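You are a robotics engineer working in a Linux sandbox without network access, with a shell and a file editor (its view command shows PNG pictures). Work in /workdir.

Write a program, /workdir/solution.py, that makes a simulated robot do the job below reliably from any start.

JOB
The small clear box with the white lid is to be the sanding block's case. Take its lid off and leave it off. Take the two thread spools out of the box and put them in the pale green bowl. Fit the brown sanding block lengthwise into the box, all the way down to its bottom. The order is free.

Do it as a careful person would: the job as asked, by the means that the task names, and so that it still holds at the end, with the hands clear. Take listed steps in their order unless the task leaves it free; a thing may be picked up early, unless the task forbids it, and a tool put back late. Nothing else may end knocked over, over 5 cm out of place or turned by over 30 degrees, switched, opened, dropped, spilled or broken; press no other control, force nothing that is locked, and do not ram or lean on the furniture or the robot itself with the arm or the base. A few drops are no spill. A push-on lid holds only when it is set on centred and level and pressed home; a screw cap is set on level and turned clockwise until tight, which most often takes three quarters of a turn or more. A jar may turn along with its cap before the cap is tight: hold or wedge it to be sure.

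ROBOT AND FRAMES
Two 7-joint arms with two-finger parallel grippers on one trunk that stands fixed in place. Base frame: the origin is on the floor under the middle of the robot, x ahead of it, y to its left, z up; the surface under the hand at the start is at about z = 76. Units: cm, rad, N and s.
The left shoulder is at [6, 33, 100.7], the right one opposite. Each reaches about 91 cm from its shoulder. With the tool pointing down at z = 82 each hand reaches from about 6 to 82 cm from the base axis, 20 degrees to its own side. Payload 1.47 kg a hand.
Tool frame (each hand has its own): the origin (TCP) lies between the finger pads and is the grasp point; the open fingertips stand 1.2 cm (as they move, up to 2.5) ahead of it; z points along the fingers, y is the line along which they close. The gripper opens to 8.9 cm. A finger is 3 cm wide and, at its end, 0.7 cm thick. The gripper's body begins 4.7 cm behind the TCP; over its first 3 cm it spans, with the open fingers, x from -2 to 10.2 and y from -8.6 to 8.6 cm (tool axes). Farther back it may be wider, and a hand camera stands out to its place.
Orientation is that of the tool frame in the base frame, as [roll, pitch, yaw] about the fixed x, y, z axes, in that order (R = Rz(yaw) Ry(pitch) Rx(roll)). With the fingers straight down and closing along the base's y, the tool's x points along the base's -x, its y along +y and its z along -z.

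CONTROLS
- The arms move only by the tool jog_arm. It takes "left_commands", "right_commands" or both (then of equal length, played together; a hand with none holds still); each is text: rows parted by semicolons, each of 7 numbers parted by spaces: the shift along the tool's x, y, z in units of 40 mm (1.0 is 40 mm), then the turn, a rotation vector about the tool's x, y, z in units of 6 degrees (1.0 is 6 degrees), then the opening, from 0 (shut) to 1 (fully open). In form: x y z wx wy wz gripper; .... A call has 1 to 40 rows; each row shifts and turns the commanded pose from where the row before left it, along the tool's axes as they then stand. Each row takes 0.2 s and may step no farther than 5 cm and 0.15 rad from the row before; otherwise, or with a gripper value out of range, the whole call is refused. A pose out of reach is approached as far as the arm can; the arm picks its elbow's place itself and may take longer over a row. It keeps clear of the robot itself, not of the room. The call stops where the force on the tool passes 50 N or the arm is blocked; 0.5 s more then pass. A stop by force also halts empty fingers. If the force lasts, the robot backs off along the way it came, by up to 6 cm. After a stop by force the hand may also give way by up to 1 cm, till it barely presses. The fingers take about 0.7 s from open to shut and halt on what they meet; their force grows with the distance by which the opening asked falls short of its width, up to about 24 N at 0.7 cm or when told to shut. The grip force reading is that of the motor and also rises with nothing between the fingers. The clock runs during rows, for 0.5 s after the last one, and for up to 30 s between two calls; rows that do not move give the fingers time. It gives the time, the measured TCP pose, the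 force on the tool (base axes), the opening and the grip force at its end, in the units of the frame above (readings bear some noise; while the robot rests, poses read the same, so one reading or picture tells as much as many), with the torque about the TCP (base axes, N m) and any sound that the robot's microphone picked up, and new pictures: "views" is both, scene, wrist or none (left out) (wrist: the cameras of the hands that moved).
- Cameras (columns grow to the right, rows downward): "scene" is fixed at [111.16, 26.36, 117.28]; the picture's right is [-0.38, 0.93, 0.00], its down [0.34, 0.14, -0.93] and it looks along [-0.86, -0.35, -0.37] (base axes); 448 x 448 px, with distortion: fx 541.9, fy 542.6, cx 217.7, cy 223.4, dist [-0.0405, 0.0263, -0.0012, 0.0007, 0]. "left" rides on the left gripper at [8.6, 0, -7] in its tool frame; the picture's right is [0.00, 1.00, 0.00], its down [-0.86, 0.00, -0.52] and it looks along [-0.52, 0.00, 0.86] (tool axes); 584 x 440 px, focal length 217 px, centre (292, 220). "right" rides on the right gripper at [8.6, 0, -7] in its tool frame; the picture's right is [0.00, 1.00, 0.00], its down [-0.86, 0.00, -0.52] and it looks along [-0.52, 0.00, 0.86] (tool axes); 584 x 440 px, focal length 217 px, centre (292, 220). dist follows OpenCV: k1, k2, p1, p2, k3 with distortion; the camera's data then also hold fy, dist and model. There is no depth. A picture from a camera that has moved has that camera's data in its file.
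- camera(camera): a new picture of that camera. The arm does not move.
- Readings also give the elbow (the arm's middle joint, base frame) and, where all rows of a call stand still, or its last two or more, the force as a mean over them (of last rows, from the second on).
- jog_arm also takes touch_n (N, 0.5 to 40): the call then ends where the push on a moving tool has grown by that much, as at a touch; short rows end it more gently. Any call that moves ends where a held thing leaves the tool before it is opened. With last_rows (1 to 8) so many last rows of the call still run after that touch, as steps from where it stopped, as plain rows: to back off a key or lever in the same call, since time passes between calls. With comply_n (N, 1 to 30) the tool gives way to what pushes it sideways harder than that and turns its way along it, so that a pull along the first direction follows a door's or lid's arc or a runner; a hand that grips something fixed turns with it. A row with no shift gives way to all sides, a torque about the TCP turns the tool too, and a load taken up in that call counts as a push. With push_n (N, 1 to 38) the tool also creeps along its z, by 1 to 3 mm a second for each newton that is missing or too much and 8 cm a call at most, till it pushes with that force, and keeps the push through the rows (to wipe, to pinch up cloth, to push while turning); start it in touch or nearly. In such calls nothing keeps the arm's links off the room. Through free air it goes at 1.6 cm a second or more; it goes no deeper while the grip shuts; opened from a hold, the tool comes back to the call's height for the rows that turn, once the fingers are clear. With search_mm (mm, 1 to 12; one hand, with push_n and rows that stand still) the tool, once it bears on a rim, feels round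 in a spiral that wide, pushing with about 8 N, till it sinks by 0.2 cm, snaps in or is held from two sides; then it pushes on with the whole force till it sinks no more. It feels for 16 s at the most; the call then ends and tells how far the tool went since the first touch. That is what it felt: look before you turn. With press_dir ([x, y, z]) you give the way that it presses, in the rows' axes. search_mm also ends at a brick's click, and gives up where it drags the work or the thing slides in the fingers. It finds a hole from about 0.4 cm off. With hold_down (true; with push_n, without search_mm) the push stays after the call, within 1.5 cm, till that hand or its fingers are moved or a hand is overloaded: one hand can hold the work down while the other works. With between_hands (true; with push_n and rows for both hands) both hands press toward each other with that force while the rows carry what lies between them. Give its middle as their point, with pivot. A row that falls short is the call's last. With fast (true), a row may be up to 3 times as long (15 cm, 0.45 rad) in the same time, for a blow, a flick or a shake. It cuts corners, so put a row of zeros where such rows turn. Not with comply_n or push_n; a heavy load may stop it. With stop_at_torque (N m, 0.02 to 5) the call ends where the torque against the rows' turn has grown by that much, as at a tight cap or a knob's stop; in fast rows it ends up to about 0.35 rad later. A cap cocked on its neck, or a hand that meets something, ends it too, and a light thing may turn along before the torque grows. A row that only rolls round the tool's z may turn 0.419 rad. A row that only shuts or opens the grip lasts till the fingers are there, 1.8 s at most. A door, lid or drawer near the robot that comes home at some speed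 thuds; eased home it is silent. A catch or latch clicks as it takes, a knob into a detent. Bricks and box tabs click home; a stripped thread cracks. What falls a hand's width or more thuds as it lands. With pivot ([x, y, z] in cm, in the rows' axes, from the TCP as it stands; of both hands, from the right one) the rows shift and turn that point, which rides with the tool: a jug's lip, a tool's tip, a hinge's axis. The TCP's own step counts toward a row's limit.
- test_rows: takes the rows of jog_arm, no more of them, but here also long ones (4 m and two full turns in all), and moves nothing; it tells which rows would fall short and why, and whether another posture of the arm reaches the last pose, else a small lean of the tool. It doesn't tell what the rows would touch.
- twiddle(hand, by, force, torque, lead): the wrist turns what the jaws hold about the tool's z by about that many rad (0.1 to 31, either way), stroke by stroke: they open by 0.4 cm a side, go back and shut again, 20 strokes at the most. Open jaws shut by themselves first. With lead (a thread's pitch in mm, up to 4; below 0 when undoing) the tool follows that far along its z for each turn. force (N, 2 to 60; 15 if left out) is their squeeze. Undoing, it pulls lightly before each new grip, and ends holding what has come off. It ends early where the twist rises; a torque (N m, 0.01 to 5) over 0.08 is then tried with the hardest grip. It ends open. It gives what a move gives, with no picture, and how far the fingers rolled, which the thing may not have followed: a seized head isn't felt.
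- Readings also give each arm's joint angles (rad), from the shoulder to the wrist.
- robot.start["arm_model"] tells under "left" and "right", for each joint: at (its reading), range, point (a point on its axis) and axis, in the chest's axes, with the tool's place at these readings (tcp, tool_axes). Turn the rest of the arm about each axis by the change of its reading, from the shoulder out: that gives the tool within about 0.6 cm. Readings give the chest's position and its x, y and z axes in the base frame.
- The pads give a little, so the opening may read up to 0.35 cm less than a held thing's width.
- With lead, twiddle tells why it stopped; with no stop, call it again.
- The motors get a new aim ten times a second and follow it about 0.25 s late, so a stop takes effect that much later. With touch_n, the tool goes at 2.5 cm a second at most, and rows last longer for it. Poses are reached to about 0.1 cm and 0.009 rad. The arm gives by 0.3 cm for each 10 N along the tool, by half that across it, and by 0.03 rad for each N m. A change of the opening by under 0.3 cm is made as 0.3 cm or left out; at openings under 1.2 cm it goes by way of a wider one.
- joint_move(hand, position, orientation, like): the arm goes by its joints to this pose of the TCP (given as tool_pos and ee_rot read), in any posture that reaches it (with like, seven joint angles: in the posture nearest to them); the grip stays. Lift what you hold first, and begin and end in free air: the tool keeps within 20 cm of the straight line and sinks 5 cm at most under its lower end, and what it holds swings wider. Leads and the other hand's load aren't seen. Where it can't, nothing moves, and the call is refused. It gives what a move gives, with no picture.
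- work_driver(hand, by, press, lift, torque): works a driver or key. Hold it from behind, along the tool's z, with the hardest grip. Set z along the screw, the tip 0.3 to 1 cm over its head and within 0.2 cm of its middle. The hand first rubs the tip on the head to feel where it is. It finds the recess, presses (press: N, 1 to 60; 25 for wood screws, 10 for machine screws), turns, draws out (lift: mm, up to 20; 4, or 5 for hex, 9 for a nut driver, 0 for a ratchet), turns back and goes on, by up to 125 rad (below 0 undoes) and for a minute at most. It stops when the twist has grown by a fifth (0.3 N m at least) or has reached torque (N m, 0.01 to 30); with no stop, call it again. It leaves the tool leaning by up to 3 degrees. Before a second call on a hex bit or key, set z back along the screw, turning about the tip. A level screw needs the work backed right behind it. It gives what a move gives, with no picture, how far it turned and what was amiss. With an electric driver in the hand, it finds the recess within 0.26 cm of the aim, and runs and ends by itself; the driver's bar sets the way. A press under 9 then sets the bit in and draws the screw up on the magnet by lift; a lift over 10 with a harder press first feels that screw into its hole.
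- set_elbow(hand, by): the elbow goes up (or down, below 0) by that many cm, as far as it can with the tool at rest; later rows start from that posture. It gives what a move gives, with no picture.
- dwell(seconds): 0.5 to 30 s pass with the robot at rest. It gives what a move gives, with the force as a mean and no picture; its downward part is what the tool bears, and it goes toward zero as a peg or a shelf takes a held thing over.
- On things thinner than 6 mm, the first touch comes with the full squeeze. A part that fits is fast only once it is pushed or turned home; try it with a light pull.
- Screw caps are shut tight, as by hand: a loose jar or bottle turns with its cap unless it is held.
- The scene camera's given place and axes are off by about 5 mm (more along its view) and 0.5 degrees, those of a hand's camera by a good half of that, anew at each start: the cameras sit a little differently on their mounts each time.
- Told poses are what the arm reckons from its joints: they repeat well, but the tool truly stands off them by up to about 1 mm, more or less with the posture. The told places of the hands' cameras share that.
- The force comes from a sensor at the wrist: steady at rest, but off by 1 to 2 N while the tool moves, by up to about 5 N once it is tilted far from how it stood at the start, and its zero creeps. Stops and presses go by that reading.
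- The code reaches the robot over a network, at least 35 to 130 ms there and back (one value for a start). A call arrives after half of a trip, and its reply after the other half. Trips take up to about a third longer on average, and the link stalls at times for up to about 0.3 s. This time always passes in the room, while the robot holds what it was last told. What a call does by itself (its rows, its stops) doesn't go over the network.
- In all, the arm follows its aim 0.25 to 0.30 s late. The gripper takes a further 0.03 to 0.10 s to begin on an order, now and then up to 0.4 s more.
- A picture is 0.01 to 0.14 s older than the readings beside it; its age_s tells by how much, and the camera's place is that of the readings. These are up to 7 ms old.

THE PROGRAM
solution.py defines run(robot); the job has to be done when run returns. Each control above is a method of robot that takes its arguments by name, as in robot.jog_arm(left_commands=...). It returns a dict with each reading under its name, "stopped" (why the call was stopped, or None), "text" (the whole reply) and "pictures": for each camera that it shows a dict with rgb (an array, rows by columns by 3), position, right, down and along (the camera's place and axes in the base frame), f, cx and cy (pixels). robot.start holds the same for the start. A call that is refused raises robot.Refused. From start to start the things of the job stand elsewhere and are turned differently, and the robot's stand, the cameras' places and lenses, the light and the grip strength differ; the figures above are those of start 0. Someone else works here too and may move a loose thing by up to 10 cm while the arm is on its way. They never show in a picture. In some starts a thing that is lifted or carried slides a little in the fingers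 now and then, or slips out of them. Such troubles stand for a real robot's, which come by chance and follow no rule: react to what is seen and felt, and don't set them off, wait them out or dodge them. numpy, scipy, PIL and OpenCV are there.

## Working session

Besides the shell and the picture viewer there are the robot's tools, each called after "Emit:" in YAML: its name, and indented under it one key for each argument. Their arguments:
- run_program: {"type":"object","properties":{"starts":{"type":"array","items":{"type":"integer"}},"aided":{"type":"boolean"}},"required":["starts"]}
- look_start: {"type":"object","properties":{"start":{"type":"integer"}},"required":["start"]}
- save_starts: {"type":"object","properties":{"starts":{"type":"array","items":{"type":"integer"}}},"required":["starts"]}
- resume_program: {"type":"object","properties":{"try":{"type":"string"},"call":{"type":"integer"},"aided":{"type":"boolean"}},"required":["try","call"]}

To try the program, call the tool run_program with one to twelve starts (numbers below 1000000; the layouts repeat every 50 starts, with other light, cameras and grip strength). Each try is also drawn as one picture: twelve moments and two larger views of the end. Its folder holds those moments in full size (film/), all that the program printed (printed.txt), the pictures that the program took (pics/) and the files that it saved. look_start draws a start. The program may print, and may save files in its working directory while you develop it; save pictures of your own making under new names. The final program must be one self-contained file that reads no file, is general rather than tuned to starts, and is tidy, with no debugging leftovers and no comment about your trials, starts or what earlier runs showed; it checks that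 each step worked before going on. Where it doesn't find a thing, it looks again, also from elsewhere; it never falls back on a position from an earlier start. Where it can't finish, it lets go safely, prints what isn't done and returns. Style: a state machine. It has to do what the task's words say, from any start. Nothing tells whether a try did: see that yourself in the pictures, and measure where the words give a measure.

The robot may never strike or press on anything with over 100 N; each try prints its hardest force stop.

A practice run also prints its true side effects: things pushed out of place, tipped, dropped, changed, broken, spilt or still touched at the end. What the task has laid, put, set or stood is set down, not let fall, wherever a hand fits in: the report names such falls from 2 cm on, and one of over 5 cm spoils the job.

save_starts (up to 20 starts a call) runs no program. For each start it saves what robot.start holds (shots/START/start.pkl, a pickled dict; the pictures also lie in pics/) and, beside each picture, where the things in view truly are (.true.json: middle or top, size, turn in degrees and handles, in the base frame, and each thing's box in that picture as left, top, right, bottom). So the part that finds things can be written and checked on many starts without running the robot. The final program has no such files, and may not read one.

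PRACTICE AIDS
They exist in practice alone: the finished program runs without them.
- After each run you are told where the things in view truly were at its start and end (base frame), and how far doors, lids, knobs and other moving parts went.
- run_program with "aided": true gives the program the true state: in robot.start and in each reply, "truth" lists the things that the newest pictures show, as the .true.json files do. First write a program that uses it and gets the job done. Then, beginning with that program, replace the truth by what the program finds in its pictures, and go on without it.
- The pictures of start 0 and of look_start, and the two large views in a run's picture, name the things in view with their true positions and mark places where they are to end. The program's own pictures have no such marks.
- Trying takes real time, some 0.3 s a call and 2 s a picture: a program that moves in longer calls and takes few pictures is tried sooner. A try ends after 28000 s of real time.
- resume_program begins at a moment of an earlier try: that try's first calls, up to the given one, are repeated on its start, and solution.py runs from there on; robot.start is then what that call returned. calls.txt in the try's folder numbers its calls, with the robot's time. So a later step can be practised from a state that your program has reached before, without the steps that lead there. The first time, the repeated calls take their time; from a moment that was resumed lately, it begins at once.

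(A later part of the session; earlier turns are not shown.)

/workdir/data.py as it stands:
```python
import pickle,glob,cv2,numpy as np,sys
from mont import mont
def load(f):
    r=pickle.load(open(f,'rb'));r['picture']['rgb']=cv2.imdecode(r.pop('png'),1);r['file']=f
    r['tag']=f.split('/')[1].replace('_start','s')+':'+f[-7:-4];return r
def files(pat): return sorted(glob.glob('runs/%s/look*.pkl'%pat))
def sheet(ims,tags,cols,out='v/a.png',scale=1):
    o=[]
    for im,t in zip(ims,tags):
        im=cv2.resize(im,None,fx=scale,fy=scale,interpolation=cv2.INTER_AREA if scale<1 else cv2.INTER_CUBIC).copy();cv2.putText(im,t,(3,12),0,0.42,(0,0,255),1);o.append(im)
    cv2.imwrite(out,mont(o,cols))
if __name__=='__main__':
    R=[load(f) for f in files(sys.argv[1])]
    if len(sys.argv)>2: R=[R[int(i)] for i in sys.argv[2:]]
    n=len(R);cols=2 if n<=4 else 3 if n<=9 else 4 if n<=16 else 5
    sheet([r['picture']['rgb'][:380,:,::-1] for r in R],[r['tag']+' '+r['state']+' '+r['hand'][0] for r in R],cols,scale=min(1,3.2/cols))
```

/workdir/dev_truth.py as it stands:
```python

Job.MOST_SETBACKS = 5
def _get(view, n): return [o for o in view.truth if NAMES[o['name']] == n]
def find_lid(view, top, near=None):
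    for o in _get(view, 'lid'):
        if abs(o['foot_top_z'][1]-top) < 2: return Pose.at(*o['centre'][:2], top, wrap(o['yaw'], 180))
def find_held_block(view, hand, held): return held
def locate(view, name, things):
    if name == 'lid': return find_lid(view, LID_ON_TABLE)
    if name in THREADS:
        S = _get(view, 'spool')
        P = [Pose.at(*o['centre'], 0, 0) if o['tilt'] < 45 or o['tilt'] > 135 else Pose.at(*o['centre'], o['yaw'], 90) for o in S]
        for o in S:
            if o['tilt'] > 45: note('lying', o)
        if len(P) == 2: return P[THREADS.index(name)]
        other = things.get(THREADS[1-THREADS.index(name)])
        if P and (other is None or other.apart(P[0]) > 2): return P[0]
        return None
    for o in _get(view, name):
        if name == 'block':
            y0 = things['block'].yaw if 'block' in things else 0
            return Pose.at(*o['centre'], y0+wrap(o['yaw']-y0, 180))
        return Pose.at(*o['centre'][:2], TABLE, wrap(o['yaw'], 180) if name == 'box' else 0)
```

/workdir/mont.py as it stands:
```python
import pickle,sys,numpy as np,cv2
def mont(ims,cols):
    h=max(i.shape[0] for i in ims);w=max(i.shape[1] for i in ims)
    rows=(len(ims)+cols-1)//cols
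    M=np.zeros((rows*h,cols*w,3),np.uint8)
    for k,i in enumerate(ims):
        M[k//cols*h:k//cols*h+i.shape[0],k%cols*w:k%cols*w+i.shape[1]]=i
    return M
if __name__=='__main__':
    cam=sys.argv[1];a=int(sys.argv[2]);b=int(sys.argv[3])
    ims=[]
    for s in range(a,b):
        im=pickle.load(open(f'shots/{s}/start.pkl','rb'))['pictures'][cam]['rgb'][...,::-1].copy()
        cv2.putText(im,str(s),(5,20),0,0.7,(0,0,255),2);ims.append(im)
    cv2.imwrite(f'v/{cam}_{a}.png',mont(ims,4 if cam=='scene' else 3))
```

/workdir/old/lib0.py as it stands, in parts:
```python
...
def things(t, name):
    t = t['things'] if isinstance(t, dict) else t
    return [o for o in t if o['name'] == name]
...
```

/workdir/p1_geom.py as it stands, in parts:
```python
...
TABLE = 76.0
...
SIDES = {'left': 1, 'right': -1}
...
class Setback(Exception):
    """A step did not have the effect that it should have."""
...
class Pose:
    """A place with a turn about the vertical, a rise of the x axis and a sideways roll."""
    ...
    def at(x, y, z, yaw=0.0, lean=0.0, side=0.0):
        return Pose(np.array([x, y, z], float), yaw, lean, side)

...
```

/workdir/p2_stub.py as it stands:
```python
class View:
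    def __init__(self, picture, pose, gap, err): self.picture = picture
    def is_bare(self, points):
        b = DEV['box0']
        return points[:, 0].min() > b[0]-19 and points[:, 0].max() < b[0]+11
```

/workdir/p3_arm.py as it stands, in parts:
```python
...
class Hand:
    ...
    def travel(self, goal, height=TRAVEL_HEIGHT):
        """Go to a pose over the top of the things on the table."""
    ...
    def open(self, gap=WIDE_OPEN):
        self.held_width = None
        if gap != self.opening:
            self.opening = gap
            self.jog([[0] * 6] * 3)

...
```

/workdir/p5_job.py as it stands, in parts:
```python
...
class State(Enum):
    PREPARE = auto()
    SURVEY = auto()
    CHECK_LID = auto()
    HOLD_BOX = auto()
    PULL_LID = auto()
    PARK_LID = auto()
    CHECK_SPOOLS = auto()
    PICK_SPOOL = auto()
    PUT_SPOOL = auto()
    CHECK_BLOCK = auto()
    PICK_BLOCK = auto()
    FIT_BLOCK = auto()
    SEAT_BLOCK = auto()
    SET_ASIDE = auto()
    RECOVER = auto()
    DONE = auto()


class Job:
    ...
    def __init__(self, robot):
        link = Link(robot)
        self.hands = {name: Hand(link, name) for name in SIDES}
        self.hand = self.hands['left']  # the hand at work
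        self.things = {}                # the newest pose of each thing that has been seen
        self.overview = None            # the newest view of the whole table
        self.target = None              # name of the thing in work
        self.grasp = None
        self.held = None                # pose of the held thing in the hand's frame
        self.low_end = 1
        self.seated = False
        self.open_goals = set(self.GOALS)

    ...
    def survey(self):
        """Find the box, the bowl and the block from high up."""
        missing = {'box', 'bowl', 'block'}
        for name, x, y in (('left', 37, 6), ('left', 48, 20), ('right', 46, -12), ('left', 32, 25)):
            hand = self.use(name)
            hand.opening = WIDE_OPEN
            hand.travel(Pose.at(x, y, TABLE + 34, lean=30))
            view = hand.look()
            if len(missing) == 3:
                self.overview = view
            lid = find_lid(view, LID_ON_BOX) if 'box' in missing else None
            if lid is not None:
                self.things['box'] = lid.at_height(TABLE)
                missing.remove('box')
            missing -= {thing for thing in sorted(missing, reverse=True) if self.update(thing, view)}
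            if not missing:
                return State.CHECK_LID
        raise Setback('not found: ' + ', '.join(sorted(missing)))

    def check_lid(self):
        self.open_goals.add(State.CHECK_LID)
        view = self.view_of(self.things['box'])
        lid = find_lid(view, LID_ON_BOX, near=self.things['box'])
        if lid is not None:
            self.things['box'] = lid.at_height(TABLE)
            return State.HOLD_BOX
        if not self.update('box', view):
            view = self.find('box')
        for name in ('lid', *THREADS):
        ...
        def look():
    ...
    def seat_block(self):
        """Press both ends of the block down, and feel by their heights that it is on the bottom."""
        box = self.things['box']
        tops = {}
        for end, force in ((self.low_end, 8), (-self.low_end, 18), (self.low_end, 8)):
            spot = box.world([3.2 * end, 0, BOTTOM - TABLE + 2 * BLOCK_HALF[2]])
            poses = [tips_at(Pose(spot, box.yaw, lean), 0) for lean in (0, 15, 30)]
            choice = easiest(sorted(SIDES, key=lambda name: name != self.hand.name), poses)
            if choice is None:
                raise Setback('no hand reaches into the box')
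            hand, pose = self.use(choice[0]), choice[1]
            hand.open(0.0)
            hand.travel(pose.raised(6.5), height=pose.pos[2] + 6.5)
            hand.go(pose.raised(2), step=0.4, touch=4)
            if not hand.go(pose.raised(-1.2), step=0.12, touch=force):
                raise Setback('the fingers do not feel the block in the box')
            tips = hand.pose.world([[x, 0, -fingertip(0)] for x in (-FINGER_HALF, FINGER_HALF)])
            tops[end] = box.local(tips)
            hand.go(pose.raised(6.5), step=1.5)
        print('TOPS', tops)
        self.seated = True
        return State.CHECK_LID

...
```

View /workdir/v/a.png

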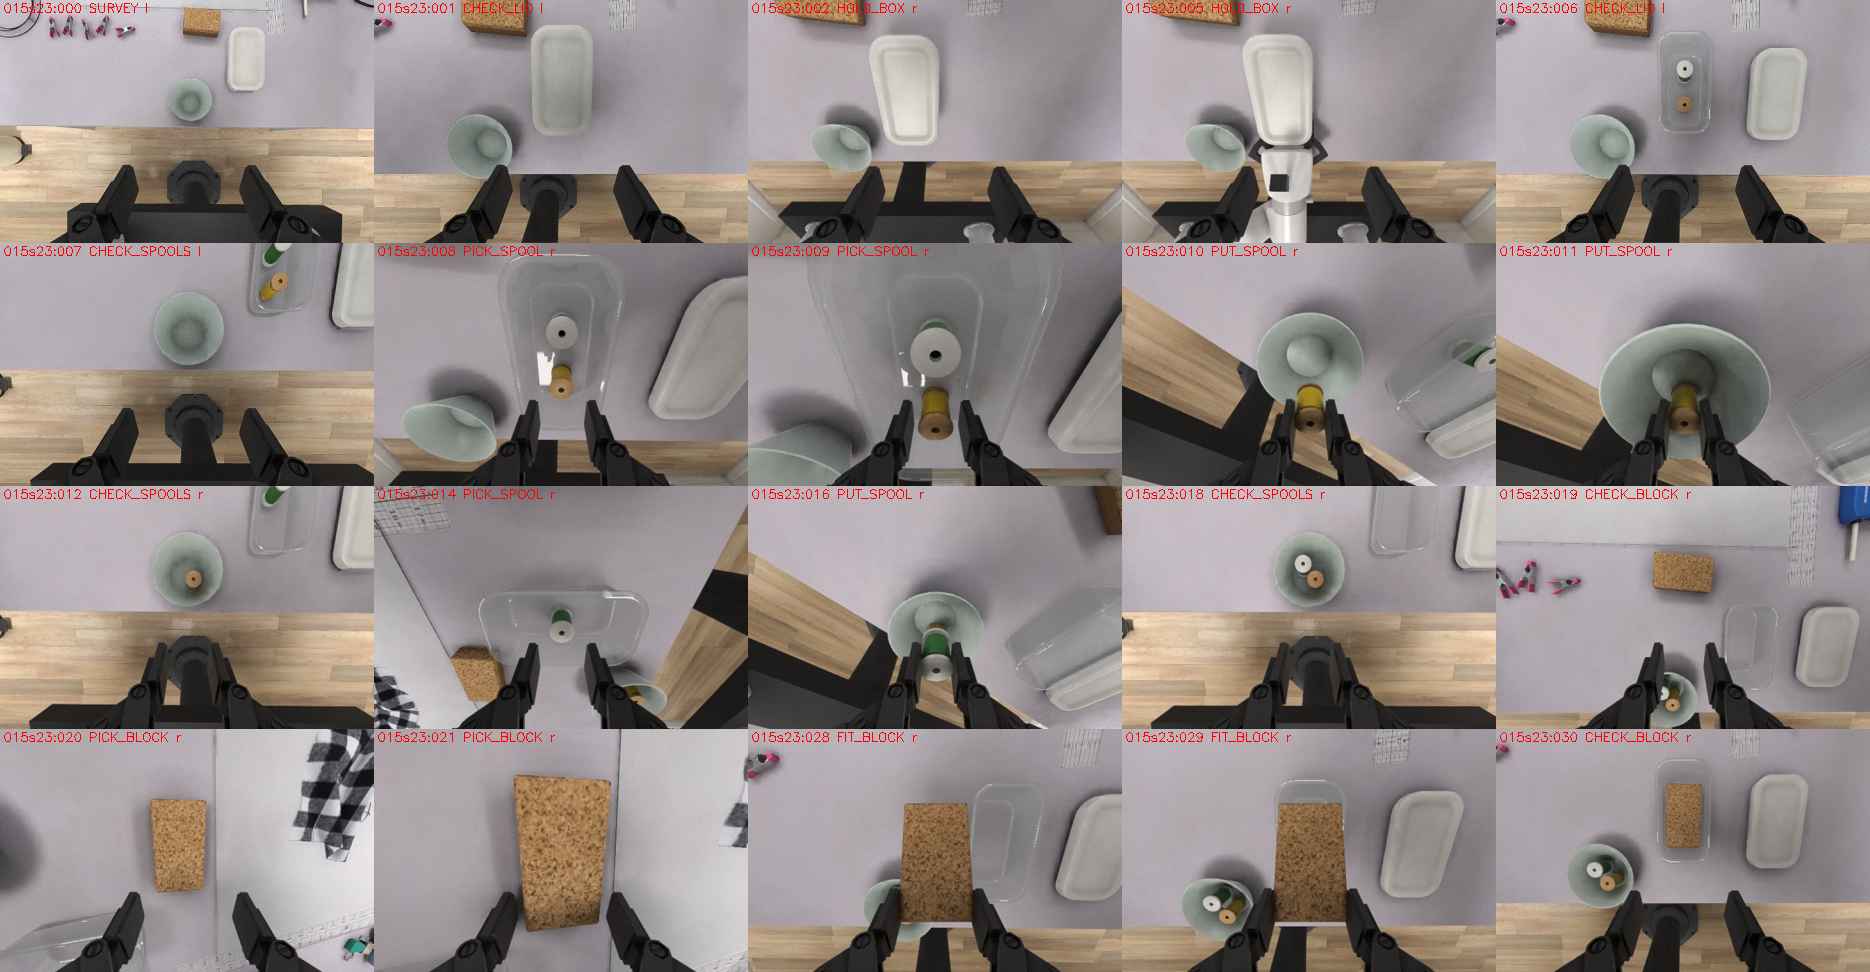

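```bash
cd /workdir; python - <<'EOF'
s=open('p5_job.py').read()
s=s.replace("    SURVEY = auto()\n","    SURVEY = auto()\n    CALIBRATE = auto()\n")
s=s.replace("(('left', 37, 6), ('left', 48, 20),","(('left', 41, 6), ('left', 52, 18),")
s=s.replace("""            if not missing:
                return State.CHECK_LID
        raise Setback('not found: ' + ', '.join(sorted(missing)))
""","""            if not missing:
                return State.CHECK_LID if self.calibrated else State.CALIBRATE
        raise Setback('not found: ' + ', '.join(sorted(missing)))

    def calibrate(self):
        \"\"\"Learn how each camera sits on its mount from the open fingers against the table.\"\"\"
        for hand in self.hands.values():
            x = self.things['box'].pos[0] - 3
            hand.travel(Pose.at(x, 38 * SIDES[hand.name], TABLE + 16, lean=28))
            hand.camera_error = find_camera_error(hand.look())
        self.calibrated = True
        return State.CHECK_LID
""")
s=s.replace("        self.seated = False\n        self.open","        self.calibrated = False\n        self.seated = False\n        self.open")
open('p5_job.py','w').write(s)
EOF
echo "def find_camera_error(view): return np.zeros(3)" >> dev_truth.py
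sed -i "s/print('TOPS', tops)/note('TOPS', tops)/" p5_job.py
cat p1_geom.py p2_stub.py p3_arm.py p4_plan.py p5_job.py dev.py dev_truth.py > solution.py
```

```text
(no output)
```

Emit:
run_program:
  starts: [1,3,4,7,9,13,20,24,31,37]
  aided: true

```text
start 1: the program ran to its end; ended at 224 s after 127 calls; force stops 0; side effects: none; picture: runs/016_start1/film.png
truly, at the start (base frame, cm): notions box middle [53.0, -10.0, 79.0], turned 0.0 degrees; thread spool middle [50.0, -10.0, 78.5], turned -90.0 degrees; bead bowl middle [47.3, 28.4, 78.6], turned 44.0 degrees; thread spool middle [56.0, -10.0, 78.5], turned -90.0 degrees; sanding block middle [54.2, 6.2, 77.5], turned 23.0 degrees; lid middle [53.0, -10.0, 81.9], turned 0.0 degrees; spring clamp middle [64.3, 25.5, 76.5], turned -75.0 degrees; fifth clamp jaw middle [65.5, 26.2, 76.5], turned to -0.0 degrees (shut 0.0, open 34.0); spring clamp middle [66.3, 32.0, 76.5], turned -24.0 degrees; fourth clamp jaw middle [66.5, 33.3, 76.5], turned to -0.0 degrees (shut 0.0, open 34.0); spring clamp middle [65.6, 37.3, 76.5], turned 22.0 degrees; third clamp jaw middle [64.8, 38.4, 76.5], turned to -0.0 degrees (shut 0.0, open 34.0); spring clamp middle [66.2, 42.9, 76.5], turned -12.0 degrees; second clamp jaw middle [66.2, 44.3, 76.5], turned to -0.0 degrees (shut 0.0, open 34.0); spring clamp middle [66.0, 47.8, 76.5], turned 10.0 degrees
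truly, at the end (base frame, cm): notions box middle [53.2, -10.1, 79.0], turned 0.0 degrees; thread spool middle [45.7, 28.6, 78.5], turned -96.0 degrees; bead bowl middle [47.3, 28.4, 78.6], turned 44.0 degrees; thread spool middle [49.1, 28.3, 78.5], turned -3.0 degrees; sanding block middle [53.2, -10.1, 78.6], turned 0.0 degrees; lid middle [52.0, -29.7, 77.8], turned 0.0 degrees; first clamp jaw middle [65.4, 49.1, 76.5], turned to -0.0 degrees (shut 0.0, open 34.0); spring clamp middle [66.0, 47.8, 76.5], turned 10.0 degrees; second clamp jaw middle [66.2, 44.3, 76.5], turned to -0.0 degrees (shut 0.0, open 34.0); spring clamp middle [66.2, 42.9, 76.5], turned -12.0 degrees; third clamp jaw middle [64.8, 38.4, 76.5], turned to -0.0 degrees (shut 0.0, open 34.0); spring clamp middle [65.6, 37.3, 76.5], turned 22.0 degrees; fourth clamp jaw middle [66.5, 33.3, 76.5], turned to -0.0 degrees (shut 0.0, open 34.0); spring clamp middle [66.3, 32.0, 76.5], turned -24.0 degrees; spring clamp middle [64.3, 25.5, 76.5], turned -75.0 degrees; fifth clamp jaw middle [65.5, 26.2, 76.5], turned to -0.0 degrees (shut 0.0, open 34.0)
truly, parts that move: fifth clamp jaw turns from 0 (shut) to 34 (open) degrees: -0 at the start, -0 to -0 on the way, -0 at the end; fourth clamp jaw turns from 0 (shut) to 34 (open) degrees: -0 at the start, -0 to -0 on the way, -0 at the end; third clamp jaw turns from 0 (shut) to 34 (open) degrees: -0 at the start, -0 to -0 on the way, -0 at the end; second clamp jaw turns from 0 (shut) to 34 (open) degrees: -0 at the start, -0 to -0 on the way, -0 at the end; first clamp jaw turns from 0 (shut) to 34 (open) degrees: -0 at the start, -0 to -0 on the way, -0 at the end; glue stick slides from 0 (shut) to 60 (open) mm: 0 at the start, 0 to 0 on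 the way, 0 at the end
Done: the lid off the box; both spools in the bowl; the block down in the box
looks 30 cpu 2

start 3: the program ran to its end; ended at 232 s after 127 calls; force stops 0; side effects: none; picture: runs/016_start3/film.png
truly, at the start (base frame, cm): notions box middle [53.0, -10.0, 79.0], turned 0.0 degrees; thread spool middle [50.0, -10.0, 78.5], turned -90.0 degrees; bead bowl middle [48.9, 34.8, 78.6], turned -20.0 degrees; thread spool middle [56.0, -10.0, 78.5], turned -90.0 degrees; sanding block middle [63.7, 2.2, 77.5], turned -50.0 degrees; lid middle [53.0, -10.0, 81.9], turned 0.0 degrees; spring clamp middle [64.3, 25.5, 76.5], turned -75.0 degrees; fifth clamp jaw middle [65.5, 26.2, 76.5], turned to -0.0 degrees (shut 0.0, open 34.0); spring clamp middle [66.3, 32.0, 76.5], turned -24.0 degrees; fourth clamp jaw middle [66.5, 33.3, 76.5], turned to -0.0 degrees (shut 0.0, open 34.0); spring clamp middle [65.6, 37.3, 76.5], turned 22.0 degrees; third clamp jaw middle [64.8, 38.4, 76.5], turned to -0.0 degrees (shut 0.0, open 34.0); spring clamp middle [66.2, 42.9, 76.5], turned -12.0 degrees; second clamp jaw middle [66.2, 44.3, 76.5], turned to -0.0 degrees (shut 0.0, open 34.0); spring clamp middle [66.0, 47.8, 76.5], turned 10.0 degrees
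truly, at the end (base frame, cm): notions box middle [53.3, -10.1, 79.0], turned 1.0 degrees; thread spool middle [47.3, 34.7, 78.5], turned -88.0 degrees; bead bowl middle [48.9, 34.8, 78.6], turned -20.0 degrees; thread spool middle [50.7, 34.8, 78.5], turned 4.0 degrees; sanding block middle [53.4, -10.1, 78.6], turned 1.0 degrees; lid middle [52.1, -29.6, 77.8], turned 0.0 degrees; spring clamp middle [66.2, 42.9, 76.5], turned -12.0 degrees; third clamp jaw middle [64.8, 38.4, 76.5], turned to -0.0 degrees (shut 0.0, open 34.0); spring clamp middle [65.6, 37.3, 76.5], turned 22.0 degrees; fourth clamp jaw middle [66.5, 33.3, 76.5], turned to -0.0 degrees (shut 0.0, open 34.0); spring clamp middle [66.3, 32.0, 76.5], turned -24.0 degrees; spring clamp middle [64.3, 25.5, 76.5], turned -75.0 degrees; fifth clamp jaw middle [65.5, 26.2, 76.5], turned to -0.0 degrees (shut 0.0, open 34.0)
truly, parts that move: fifth clamp jaw turns from 0 (shut) to 34 (open) degrees: -0 at the start, -0 to -0 on the way, -0 at the end; fourth clamp jaw turns from 0 (shut) to 34 (open) degrees: -0 at the start, -0 to -0 on the way, -0 at the end; third clamp jaw turns from 0 (shut) to 34 (open) degrees: -0 at the start, -0 to -0 on the way, -0 at the end; second clamp jaw turns from 0 (shut) to 34 (open) degrees: -0 at the start, -0 to -0 on the way, -0 at the end; first clamp jaw turns from 0 (shut) to 34 (open) degrees: -0 at the start, -0 to -0 on the way, -0 at the end; glue stick slides from 0 (shut) to 60 (open) mm: 0 at the start, 0 to 0 on the way, 0 at the end
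Done: the lid off the box; both spools in the bowl; the block down in the box
looks 30 cpu 2

start 4: the program ran to its end; ended at 242 s after 133 calls; force stops 0; side effects: none; picture: runs/016_start4/film.png
truly, at the start (base frame, cm): notions box middle [63.0, -10.0, 79.0], turned 0.0 degrees; thread spool middle [60.0, -10.0, 78.5], turned -90.0 degrees; bead bowl middle [57.5, 23.5, 78.6], turned 18.0 degrees; thread spool middle [66.0, -10.0, 78.5], turned -90.0 degrees; sanding block middle [71.1, 14.9, 77.5], turned 75.0 degrees; lid middle [63.0, -10.0, 81.9], turned 0.0 degrees; spring clamp middle [74.3, 25.5, 76.5], turned -75.0 degrees; fifth clamp jaw middle [75.5, 26.1, 76.5], turned to -0.0 degrees (shut 0.0, open 34.0); spring clamp middle [76.3, 32.0, 76.5], turned -24.0 degrees; fourth clamp jaw middle [76.5, 33.3, 76.5], turned to -0.0 degrees (shut 0.0, open 34.0)
truly, at the end (base frame, cm): notions box middle [63.5, -10.3, 79.0], turned 1.0 degrees; thread spool middle [55.9, 23.8, 78.5], turned -100.0 degrees; bead bowl middle [57.5, 23.5, 78.6], turned 18.0 degrees; thread spool middle [59.2, 23.2, 78.5], turned -14.0 degrees; sanding block middle [63.4, -10.3, 78.6], turned 1.0 degrees; lid middle [62.0, -29.9, 77.8], turned -1.0 degrees
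truly, parts that move: fifth clamp jaw turns from 0 (shut) to 34 (open) degrees: -0 at the start, -0 to -0 on the way, -0 at the end; fourth clamp jaw turns from 0 (shut) to 34 (open) degrees: -0 at the start, -0 to -0 on the way, -0 at the end; first clamp jaw turns from 0 (shut) to 34 (open) degrees: -0 at the start, -0 to -0 on the way, -0 at the end; third clamp jaw turns from 0 (shut) to 34 (open) degrees: -0 at the start, -0 to -0 on the way, -0 at the end; second clamp jaw turns from 0 (shut) to 34 (open) degrees: -0 at the start, -0 to -0 on the way, -0 at the end; glue stick slides from 0 (shut) to 60 (open) mm: 0 at the start, 0 to 0 on the way, 0 at the end
Done: the lid off the box; both spools in the bowl; the block down in the box
looks 31 cpu 2

start 7: the program ran to its end; ended at 227 s after 124 calls; force stops 0; side effects: thread spool was let fall 4 cm into its place; picture: runs/016_start7/film.png
truly, at the start (base frame, cm): notions box middle [53.0, -15.0, 79.0], turned 0.0 degrees; thread spool middle [50.0, -15.0, 78.5], turned -90.0 degrees; bead bowl middle [43.2, 17.9, 78.6], turned 175.0 degrees; thread spool middle [56.0, -15.0, 78.5], turned -90.0 degrees; sanding block middle [68.2, 4.3, 77.5], turned -85.0 degrees; lid middle [53.0, -15.0, 81.9], turned 0.0 degrees; spring clamp middle [64.3, 20.5, 76.5], turned -75.0 degrees; fifth clamp jaw middle [65.5, 21.2, 76.5], turned to -0.0 degrees (shut 0.0, open 34.0); glue stick middle [72.3, -34.9, 77.4], slid to 0.0 (shut 0.0, open 6.0)
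truly, at the end (base frame, cm): notions box middle [53.3, -15.4, 79.0], turned 0.0 degrees; thread spool middle [41.4, 18.6, 78.5], turned -104.0 degrees; bead bowl middle [43.2, 17.9, 78.6], turned 175.0 degrees; thread spool middle [44.1, 19.3, 78.5], turned -27.0 degrees; sanding block middle [53.4, -15.4, 78.6], turned 0.0 degrees; lid middle [52.0, -33.4, 77.8], turned -1.0 degrees; third clamp jaw middle [64.8, 33.4, 76.5], turned to -0.0 degrees (shut 0.0, open 34.0); spring clamp middle [65.6, 32.3, 76.5], turned 22.0 degrees; fourth clamp jaw middle [66.5, 28.3, 76.5], turned to -0.0 degrees (shut 0.0, open 34.0); spring clamp middle [66.3, 27.0, 76.5], turned -24.0 degrees
truly, parts that move: fifth clamp jaw turns from 0 (shut) to 34 (open) degrees: -0 at the start, -0 to -0 on the way, -0 at the end; glue stick slides from 0 (shut) to 60 (open) mm: 0 at the start, 0 to 0 on the way, 0 at the end; first clamp jaw turns from 0 (shut) to 34 (open) degrees: -0 at the start, -0 to -0 on the way, -0 at the end; second clamp jaw turns from 0 (shut) to 34 (open) degrees: -0 at the start, -0 to -0 on the way, -0 at the end; third clamp jaw turns from 0 (shut) to 34 (open) degrees: -0 at the start, -0 to -0 on the way, -0 at the end; fourth clamp jaw turns from 0 (shut) to 34 (open) degrees: -0 at the start, -0 to -0 on the way, -0 at the end
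Done: the lid off the box; both spools in the bowl; the block down in the box
looks 29 cpu 2

start 9: the program ran to its end; ended at 264 s after 146 calls; force stops 0; side effects: none; picture: runs/016_start9/film.png
truly, at the start (base frame, cm): notions box middle [63.0, -10.0, 79.0], turned 0.0 degrees; thread spool middle [60.0, -10.0, 78.5], turned -90.0 degrees; bead bowl middle [54.2, 31.5, 78.6], turned -121.0 degrees; thread spool middle [66.0, -10.0, 78.5], turned -90.0 degrees; sanding block middle [61.4, 2.0, 77.5], turned 4.0 degrees; lid middle [63.0, -10.0, 81.9], turned 0.0 degrees; spring clamp middle [74.3, 25.5, 76.5], turned -75.0 degrees; fifth clamp jaw middle [75.5, 26.1, 76.5], turned to -0.0 degrees (shut 0.0, open 34.0); spring clamp middle [76.3, 32.0, 76.5], turned -24.0 degrees; fourth clamp jaw middle [76.5, 33.3, 76.5], turned to -0.0 degrees (shut 0.0, open 34.0)
truly, at the end (base frame, cm): notions box middle [63.4, -9.9, 79.0], turned -1.0 degrees; thread spool middle [52.6, 31.7, 78.5], turned -100.0 degrees; bead bowl middle [54.2, 31.5, 78.6], turned -121.0 degrees; thread spool middle [55.9, 31.6, 78.5], turned -98.0 degrees; sanding block middle [63.5, -9.9, 78.6], turned -1.0 degrees; lid middle [62.0, -25.7, 77.8], turned 5.0 degrees
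truly, parts that move: fifth clamp jaw turns from 0 (shut) to 34 (open) degrees: -0 at the start, -0 to -0 on the way, -0 at the end; fourth clamp jaw turns from 0 (shut) to 34 (open) degrees: -0 at the start, -0 to -0 on the way, -0 at the end; first clamp jaw turns from 0 (shut) to 34 (open) degrees: -0 at the start, -0 to -0 on the way, -0 at the end; third clamp jaw turns from 0 (shut) to 34 (open) degrees: -0 at the start, -0 to -0 on the way, -0 at the end; second clamp jaw turns from 0 (shut) to 34 (open) degrees: -0 at the start, -0 to -0 on the way, -0 at the end; glue stick slides from 0 (shut) to 60 (open) mm: 0 at the start, 0 to 0 on the way, 0 at the end
PARK_LID: the right hand lost what it held
   at look 8 clock 63.8
PICK_BLOCK: the right hand lost what it held
   at look 24 clock 160.5
Done: the lid off the box; both spools in the bowl; the block down in the box
looks 36 cpu 2

start 13: the program ran to its end; ended at 252 s after 144 calls; force stops 0; side effects: none; picture: runs/016_start13/film.png
truly, at the start (base frame, cm): notions box middle [58.0, -5.0, 79.0], turned 0.0 degrees; thread spool middle [55.0, -5.0, 78.5], turned -90.0 degrees; bead bowl middle [57.6, 10.5, 78.6], turned -62.0 degrees; thread spool middle [61.0, -5.0, 78.5], turned -90.0 degrees; sanding block middle [72.2, 9.5, 77.5], turned 80.0 degrees; lid middle [58.0, -5.0, 81.9], turned 0.0 degrees; spring clamp middle [69.3, 30.5, 76.5], turned -75.0 degrees; fifth clamp jaw middle [70.5, 31.1, 76.5], turned to -0.0 degrees (shut 0.0, open 34.0); spring clamp middle [71.3, 37.0, 76.5], turned -24.0 degrees; fourth clamp jaw middle [71.5, 38.3, 76.5], turned to -0.0 degrees (shut 0.0, open 34.0); spring clamp middle [70.6, 42.3, 76.5], turned 22.0 degrees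; third clamp jaw middle [69.8, 43.4, 76.5], turned to -0.0 degrees (shut 0.0, open 34.0); glue stick middle [77.3, -24.9, 77.4], slid to 0.0 (shut 0.0, open 6.0)
truly, at the end (base frame, cm): notions box middle [58.3, -4.9, 79.0], turned 0.0 degrees; thread spool middle [56.1, 11.2, 78.5], turned -105.0 degrees; bead bowl middle [57.6, 10.5, 78.6], turned -62.0 degrees; thread spool middle [59.2, 9.9, 78.5], turned -113.0 degrees; sanding block middle [58.4, -4.9, 78.6], turned 0.0 degrees; third clamp jaw middle [69.8, 43.4, 76.5], turned to -0.0 degrees (shut 0.0, open 34.0); lid middle [58.1, -23.6, 77.8], turned -1.0 degrees; first clamp jaw middle [70.4, 54.1, 76.5], turned to -0.0 degrees (shut 0.0, open 34.0); spring clamp middle [71.0, 52.8, 76.5], turned 10.0 degrees; spring clamp middle [71.2, 47.9, 76.5], turned -12.0 degrees; second clamp jaw middle [71.2, 49.3, 76.5], turned to -0.0 degrees (shut 0.0, open 34.0); spring clamp middle [70.6, 42.3, 76.5], turned 22.0 degrees; spring clamp middle [71.3, 37.0, 76.5], turned -24.0 degrees; fourth clamp jaw middle [71.5, 38.3, 76.5], turned to -0.0 degrees (shut 0.0, open 34.0); spring clamp middle [69.3, 30.5, 76.5], turned -75.0 degrees
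truly, parts that move: fifth clamp jaw turns from 0 (shut) to 34 (open) degrees: -0 at the start, -0 to -0 on the way, -0 at the end; fourth clamp jaw turns from 0 (shut) to 34 (open) degrees: -0 at the start, -0 to -0 on the way, -0 at the end; third clamp jaw turns from 0 (shut) to 34 (open) degrees: -0 at the start, -0 to -0 on the way, -0 at the end; glue stick slides from 0 (shut) to 60 (open) mm: 0 at the start, 0 to 0 on the way, 0 at the end; first clamp jaw turns from 0 (shut) to 34 (open) degrees: -0 at the start, -0 to -0 on the way, -0 at the end; second clamp jaw turns from 0 (shut) to 34 (open) degrees: -0 at the start, -0 to -0 on the way, -0 at the end
PICK_BLOCK: the right hand lost what it held
   at look 23 clock 152.9
Done: the lid off the box; both spools in the bowl; the block down in the box
looks 35 cpu 2

start 20: the program ran to its end; ended at 246 s after 131 calls; force stops 0; side effects: none; picture: runs/016_start20/film.png
truly, at the start (base frame, cm): notions box middle [53.0, -15.0, 79.0], turned 0.0 degrees; thread spool middle [50.0, -15.0, 78.5], turned -90.0 degrees; bead bowl middle [43.6, 21.8, 78.6], turned 139.0 degrees; thread spool middle [56.0, -15.0, 78.5], turned -90.0 degrees; sanding block middle [67.8, -9.1, 77.5], turned -81.0 degrees; lid middle [53.0, -15.0, 81.9], turned 0.0 degrees; spring clamp middle [64.3, 20.5, 76.5], turned -75.0 degrees; fifth clamp jaw middle [65.5, 21.2, 76.5], turned to -0.0 degrees (shut 0.0, open 34.0); spring clamp middle [66.3, 27.0, 76.5], turned -24.0 degrees; fourth clamp jaw middle [66.5, 28.3, 76.5], turned to -0.0 degrees (shut 0.0, open 34.0); spring clamp middle [65.6, 32.3, 76.5], turned 22.0 degrees; third clamp jaw middle [64.8, 33.4, 76.5], turned to -0.0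 degrees (shut 0.0, open 34.0); glue stick middle [72.3, -34.9, 77.4], slid to 0.0 (shut 0.0, open 6.0); spring clamp middle [66.2, 37.9, 76.5], turned -12.0 degrees; second clamp jaw middle [66.2, 39.3, 76.5], turned to -0.0 degrees (shut 0.0, open 34.0); spring clamp middle [66.0, 42.8, 76.5], turned 10.0 degrees
truly, at the end (base frame, cm): notions box middle [53.1, -15.2, 79.0], turned 0.0 degrees; thread spool middle [41.8, 22.3, 78.5], turned -98.0 degrees; bead bowl middle [43.6, 21.8, 78.6], turned 139.0 degrees; thread spool middle [44.5, 23.3, 78.5], turned -24.0 degrees; sanding block middle [53.2, -15.2, 78.6], turned 0.0 degrees; lid middle [52.1, -33.8, 77.8], turned 0.0 degrees; third clamp jaw middle [64.8, 33.4, 76.5], turned to -0.0 degrees (shut 0.0, open 34.0); spring clamp middle [65.6, 32.3, 76.5], turned 22.0 degrees; sponge middle [66.0, -72.5, 77.6]; fourth clamp jaw middle [66.5, 28.3, 76.5], turned to -0.0 degrees (shut 0.0, open 34.0); spring clamp middle [66.3, 27.0, 76.5], turned -24.0 degrees; glue stick middle [72.3, -34.9, 77.4], slid to 0.0 (shut 0.0, open 6.0)
truly, parts that move: fifth clamp jaw turns from 0 (shut) to 34 (open) degrees: -0 at the start, -0 to -0 on the way, -0 at the end; fourth clamp jaw turns from 0 (shut) to 34 (open) degrees: -0 at the start, -0 to -0 on the way, -0 at the end; third clamp jaw turns from 0 (shut) to 34 (open) degrees: -0 at the start, -0 to -0 on the way, -0 at the end; glue stick slides from 0 (shut) to 60 (open) mm: 0 at the start, 0 to 0 on the way, 0 at the end; second clamp jaw turns from 0 (shut) to 34 (open) degrees: -0 at the start, -0 to -0 on the way, -0 at the end; first clamp jaw turns from 0 (shut) to 34 (open) degrees: -0 at the start, -0 to -0 on the way, -0 at the end; glue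 gun trigger turns from 0 (shut) to 17 (open) degrees: -0 at the start, -0 to -0 on the way, -0 at the end
Done: the lid off the box; both spools in the bowl; the block down in the box
looks 31 cpu 2

start 24: the program ran to its end; ended at 272 s after 159 calls; force stops 0; side effects: none; picture: runs/016_start24/film.png
truly, at the start (base frame, cm): notions box middle [58.0, -10.0, 79.0], turned 0.0 degrees; thread spool middle [55.0, -10.0, 78.5], turned -90.0 degrees; bead bowl middle [59.5, 26.0, 78.6], turned 84.0 degrees; thread spool middle [61.0, -10.0, 78.5], turned -90.0 degrees; sanding block middle [58.0, 0.4, 77.5], turned 172.0 degrees; lid middle [58.0, -10.0, 81.9], turned 0.0 degrees; spring clamp middle [69.3, 25.5, 76.5], turned -75.0 degrees; fifth clamp jaw middle [70.5, 26.1, 76.5], turned to -0.0 degrees (shut 0.0, open 34.0); spring clamp middle [71.3, 32.0, 76.5], turned -24.0 degrees; fourth clamp jaw middle [71.5, 33.3, 76.5], turned to -0.0 degrees (shut 0.0, open 34.0); spring clamp middle [70.6, 37.3, 76.5], turned 22.0 degrees; third clamp jaw middle [69.8, 38.4, 76.5], turned to -0.0 degrees (shut 0.0, open 34.0)
truly, at the end (base frame, cm): notions box middle [58.3, -10.2, 79.0], turned 0.0 degrees; thread spool middle [57.8, 26.3, 78.5], turned -98.0 degrees; bead bowl middle [59.5, 26.0, 78.6], turned 84.0 degrees; thread spool middle [61.2, 25.7, 78.5], turned -89.0 degrees; sanding block middle [58.3, -10.2, 78.6], turned -180.0 degrees; lid middle [58.1, -29.7, 77.8], turned 0.0 degrees
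truly, parts that move: fifth clamp jaw turns from 0 (shut) to 34 (open) degrees: -0 at the start, -0 to -0 on the way, -0 at the end; fourth clamp jaw turns from 0 (shut) to 34 (open) degrees: -0 at the start, -0 to -0 on the way, -0 at the end; third clamp jaw turns from 0 (shut) to 34 (open) degrees: -0 at the start, -0 to -0 on the way, -0 at the end; first clamp jaw turns from 0 (shut) to 34 (open) degrees: -0 at the start, -0 to -0 on the way, -0 at the end; second clamp jaw turns from 0 (shut) to 34 (open) degrees: -0 at the start, -0 to -0 on the way, -0 at the end; glue stick slides from 0 (shut) to 60 (open) mm: 0 at the start, 0 to 0 on the way, 0 at the end
PICK_BLOCK: the left hand lost what it held
   at look 23 clock 154.5
PICK_BLOCK: the left hand lost what it held
   at look 29 clock 179.7
Done: the lid off the box; both spools in the bowl; the block down in the box
looks 41 cpu 2

start 31: the program ran to its end; ended at 235 s after 128 calls; force stops 0; side effects: none; picture: runs/016_start31/film.png
truly, at the start (base frame, cm): notions box middle [63.0, -15.0, 79.0], turned 0.0 degrees; bead bowl middle [52.5, 23.3, 78.6], turned -67.0 degrees; sanding block middle [67.0, -2.5, 77.5], turned -114.0 degrees; lid middle [63.0, -15.0, 81.9], turned 0.0 degrees; spring clamp middle [74.3, 20.5, 76.5], turned -75.0 degrees; fifth clamp jaw middle [75.5, 21.1, 76.5], turned to -0.0 degrees (shut 0.0, open 34.0)
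truly, at the end (base frame, cm): notions box middle [63.2, -15.2, 79.0], turned 0.0 degrees; thread spool middle [54.3, 23.0, 78.5], turned -101.0 degrees; bead bowl middle [52.5, 23.3, 78.6], turned -67.0 degrees; thread spool middle [51.4, 21.9, 78.5], turned -39.0 degrees; sanding block middle [63.1, -15.2, 78.6], turned 180.0 degrees; lid middle [62.1, -33.2, 77.8], turned 0.0 degrees
truly, parts that move: fifth clamp jaw turns from 0 (shut) to 34 (open) degrees: -0 at the start, -0 to -0 on the way, -0 at the end; third clamp jaw turns from 0 (shut) to 34 (open) degrees: -0 at the start, -0 to -0 on the way, -0 at the end; second clamp jaw turns from 0 (shut) to 34 (open) degrees: -0 at the start, -0 to -0 on the way, -0 at the end; first clamp jaw turns from 0 (shut) to 34 (open) degrees: -0 at the start, -0 to -0 on the way, -0 at the end; fourth clamp jaw turns from 0 (shut) to 34 (open) degrees: -0 at the start, -0 to -0 on the way, -0 at the end; glue stick slides from 0 (shut) to 60 (open) mm: 0 at the start, 0 to 0 on the way, 0 at the end
Done: the lid off the box; both spools in the bowl; the block down in the box
looks 31 cpu 2

start 37: the program ran to its end; ended at 209 s after 123 calls; force stops 0; side effects: none; picture: runs/016_start37/film.png
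truly, at the start (base frame, cm): notions box middle [58.0, -10.0, 79.0], turned 0.0 degrees; thread spool middle [55.0, -10.0, 78.5], turned -90.0 degrees; bead bowl middle [68.0, 10.6, 78.6], turned 23.0 degrees; thread spool middle [61.0, -10.0, 78.5], turned -90.0 degrees; sanding block middle [58.0, 30.3, 77.5], turned -108.0 degrees; lid middle [58.0, -10.0, 81.9], turned 0.0 degrees; spring clamp middle [69.3, 25.5, 76.5], turned -75.0 degrees; fifth clamp jaw middle [70.5, 26.1, 76.5], turned to -0.0 degrees (shut 0.0, open 34.0); spring clamp middle [71.3, 32.0, 76.5], turned -24.0 degrees; fourth clamp jaw middle [71.5, 33.3, 76.5], turned to -0.0 degrees (shut 0.0, open 34.0); spring clamp middle [70.6, 37.3, 76.5], turned 22.0 degrees; third clamp jaw middle [69.8, 38.4, 76.5], turned to -0.0 degrees (shut 0.0, open 34.0); glue stick middle [77.3, -29.9, 77.4], slid to 0.0 (shut 0.0, open 6.0)
truly, at the end (base frame, cm): notions box middle [58.2, -10.2, 79.0], turned 0.0 degrees; thread spool middle [66.4, 11.0, 78.5], turned -110.0 degrees; bead bowl middle [68.0, 10.6, 78.6], turned 23.0 degrees; thread spool middle [69.6, 10.0, 78.5], turned -110.0 degrees; sanding block middle [58.3, -10.2, 78.6], turned -180.0 degrees; lid middle [58.1, -29.7, 77.8], turned 0.0 degrees; first clamp jaw middle [70.4, 49.1, 76.5], turned to -0.0 degrees (shut 0.0, open 34.0); spring clamp middle [71.0, 47.8, 76.5], turned 10.0 degrees; spring clamp middle [71.2, 42.9, 76.5], turned -12.0 degrees; second clamp jaw middle [71.2, 44.3, 76.5], turned to -0.0 degrees (shut 0.0, open 34.0); third clamp jaw middle [69.8, 38.4, 76.5], turned to -0.0 degrees (shut 0.0, open 34.0); spring clamp middle [70.6, 37.3, 76.5], turned 22.0 degrees; fourth clamp jaw middle [71.5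, 33.3, 76.5], turned to -0.0 degrees (shut 0.0, open 34.0)
truly, parts that move: fifth clamp jaw turns from 0 (shut) to 34 (open) degrees: -0 at the start, -0 to -0 on the way, -0 at the end; fourth clamp jaw turns from 0 (shut) to 34 (open) degrees: -0 at the start, -0 to -0 on the way, -0 at the end; third clamp jaw turns from 0 (shut) to 34 (open) degrees: -0 at the start, -0 to -0 on the way, -0 at the end; glue stick slides from 0 (shut) to 60 (open) mm: 0 at the start, 0 to 0 on the way, 0 at the end; first clamp jaw turns from 0 (shut) to 34 (open) degrees: -0 at the start, -0 to -0 on the way, -0 at the end; second clamp jaw turns from 0 (shut) to 34 (open) degrees: -0 at the start, -0 to -0 on the way, -0 at the end
Done: the lid off the box; both spools in the bowl; the block down in the box
looks 29 cpu 2
```

```bash
cd /workdir; for s in 9 13 24; do grep -B3 "^RECOVER" runs/016_start$s/trace.txt | cut -c1-150; done; grep -A5 PUT_SPOOL runs/016_start7/trace.txt | tail -4 | cut -c1-120
python - <<'EOF'
from data import *
for s,idx in ((9,(23,24)),(13,(22,23)),(24,(22,23,28,29))):
    for i in idx:
        r=load(files('016_start%d'%s)[i]);print(r['tag'],r['state'],[(o['centre'],o['yaw'],o['tilt']) for o in r['truth'] if o['name']=='sanding block'])
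# moves by someone else and slides
for d in sorted(glob.glob('runs/01[56]*')):
    last={}
    for f in files(d.split('/')[1]):
        r=pickle.load(open(f,'rb'))
        for o in r['truth']:
            n=o['name']
            if n in('notions box','bead bowl') or (n=='sanding block' and r['state']=='PICK_BLOCK'):
                if n in last and np.linalg.norm(np.array(o['centre'])-last[n][0])>0.9: print(f,r['state'],n,last[n],o['centre'],o['yaw'],np.round(r['pose'][:3]))
            last[n]=(np.array(o['centre']),o['yaw'])
            if n=='sanding block' and r['state']=='FIT_BLOCK' and abs(r['pose'][1]-r['things']['box'][1])<1: print('   fit',d[-7:],np.round(np.array(o['centre'])-r['things']['box'][:3],1),o['tilt'],round(r['pose'][4]))
EOF
```

```text
     61.4 r [ 60.44 -14.23  88.41] -0 -0 0 F [0.3, 0.8, -0.4] gap 1.2  
PARK_LID 61s n8
     63.8 r [ 59.42 -34.17  88.32] 0 -0 0 F [-0.2, 1.2, 0.0] gap 0.0  {'stopped': 'stopped in row 9 (right hand): the held thing left the tool; the co
RECOVER 64s n8
--
    157.9 r [56.69  1.69 78.99] 4 30 -0 F [0.6, 0.9, 0.1] gap 6.2  
    159.7 r [56.66  1.63 86.54] 4 30 -0 F [0.2, 0.4, 0.6] gap 3.84  {'stopped': 'stopped in row 6 (right hand): the held thing left the tool; the comm
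    160.5 r [56.67  1.66 86.54] 4 30 -0 F [0.1, 0.8, 0.4] gap 0.0  
RECOVER 160s n24
    149.4 r [71.41  4.81 78.96] 80 30 0 F [-0.1, 0.3, 0.3] gap 7.77 4 
    151.1 r [71.38  4.78 78.86] 80 30 0 F [0.1, 0.4, -0.1] gap 6.22  
    152.9 r [71.38  4.74 86.31] 80 30 -0 F [0.5, 0.2, 0.2] gap 0.0  {'stopped': 'stopped in row 6 (right hand): the held thing left the tool; the comm
RECOVER 153s n23
    150.7 l [52.9   1.14 79.03] -8 45 0 F [-1.3, 0.8, -0.9] gap 7.83 4 
    152.6 l [52.89  1.17 79.01] -8 45 0 F [-1.3, 0.6, -0.6] gap 6.21  
    154.5 l [52.85  1.2  86.61] -8 45 0 F [-1.1, 0.7, -0.7] gap 0.0  {'stopped': 'stopped in row 6 (left hand): the held thing left the tool; the comm
RECOVER 154s n23
--
    176.4 l [53.3   0.93 79.01] -6 30 0 F [-0.8, 0.2, -0.4] gap 7.77 4 
    178.2 l [53.32  0.98 79.  ] -6 30 0 F [-0.8, 0.4, -0.3] gap 6.21  
    179.7 l [53.35  1.01 84.43] -6 30 0 F [-1.0, 0.4, -0.3] gap 0.0  {'stopped': 'stopped in row 5 (left hand): the held thing left the tool; the comm
RECOVER 180s n29
    131.3 r [44.08 19.31 88.34] 54 -0 0 F [0.1, -0.1, 0.4] gap 2.72  
    133.7 r [44.06 19.33 85.29] 54 0 0 F [-0.1, -0.2, 0.2] gap 2.72 4.0 {'stopped': 'stopped in row 9 (right hand): the 
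    135.3 r [44.08 19.33 85.3 ] 54 0 0 F [0.0, -0.1, 0.6] gap 3.6  
    136.6 r [44.   19.36 88.96] 54 0 0 F [0.0, 0.0, 0.5] gap 3.6  
016s9:023 PICK_BLOCK [([61.4, 2.0, 77.5], 4.0, 0)]
016s9:024 SURVEY [([61.5, 2.0, 77.5], 4.0, 0)]
016s13:022 PICK_BLOCK [([72.2, 9.5, 77.5], 80.0, 0)]
016s13:023 SURVEY [([72.9, 9.1, 77.5], 81.0, 0)]
016s24:022 PICK_BLOCK [([58.0, 0.4, 77.5], 172.0, 0)]
016s24:023 SURVEY [([58.1, 0.5, 77.5], 174.0, 0)]
016s24:028 PICK_BLOCK [([58.1, 0.5, 77.5], 174.0, 0)]
016s24:029 SURVEY [([57.9, 0.4, 77.5], 174.0, 0)]
   fit _start0 [-0.3 -0.1 11.6] 35 -3
   fit _start2 [ 0.3  0.  11.9] 36 21
   fit start23 [-0.4  0.  11.6] 31 13
   fit start28 [-0.2  0.1 11.8] 34 -4
   fit _start1 [-0.3  0.  11.7] 33 -3
   fit start13 [-0.2  0.  11.7] 33 -3
   fit start20 [-0.4 -0.1 11.3] 38 -3
   fit start20 [-0.4  0.  11.3] 38 -3
   fit start24 [-0.2 -0.1 11.8] 33 12
   fit _start3 [-0.2  0.  11.7] 33 -3
   fit start31 [ 0.1 -0.1 11.9] 36 21
   fit start37 [-0.3 -0.1 11.8] 33 -3
   fit _start4 [ 0.3 -0.2 12. ] 36 21
   fit _start7 [-0.2 -0.1 11.8] 34 -4
   fit _start9 [-0.2 -0.3 11.6] 33 -3
```

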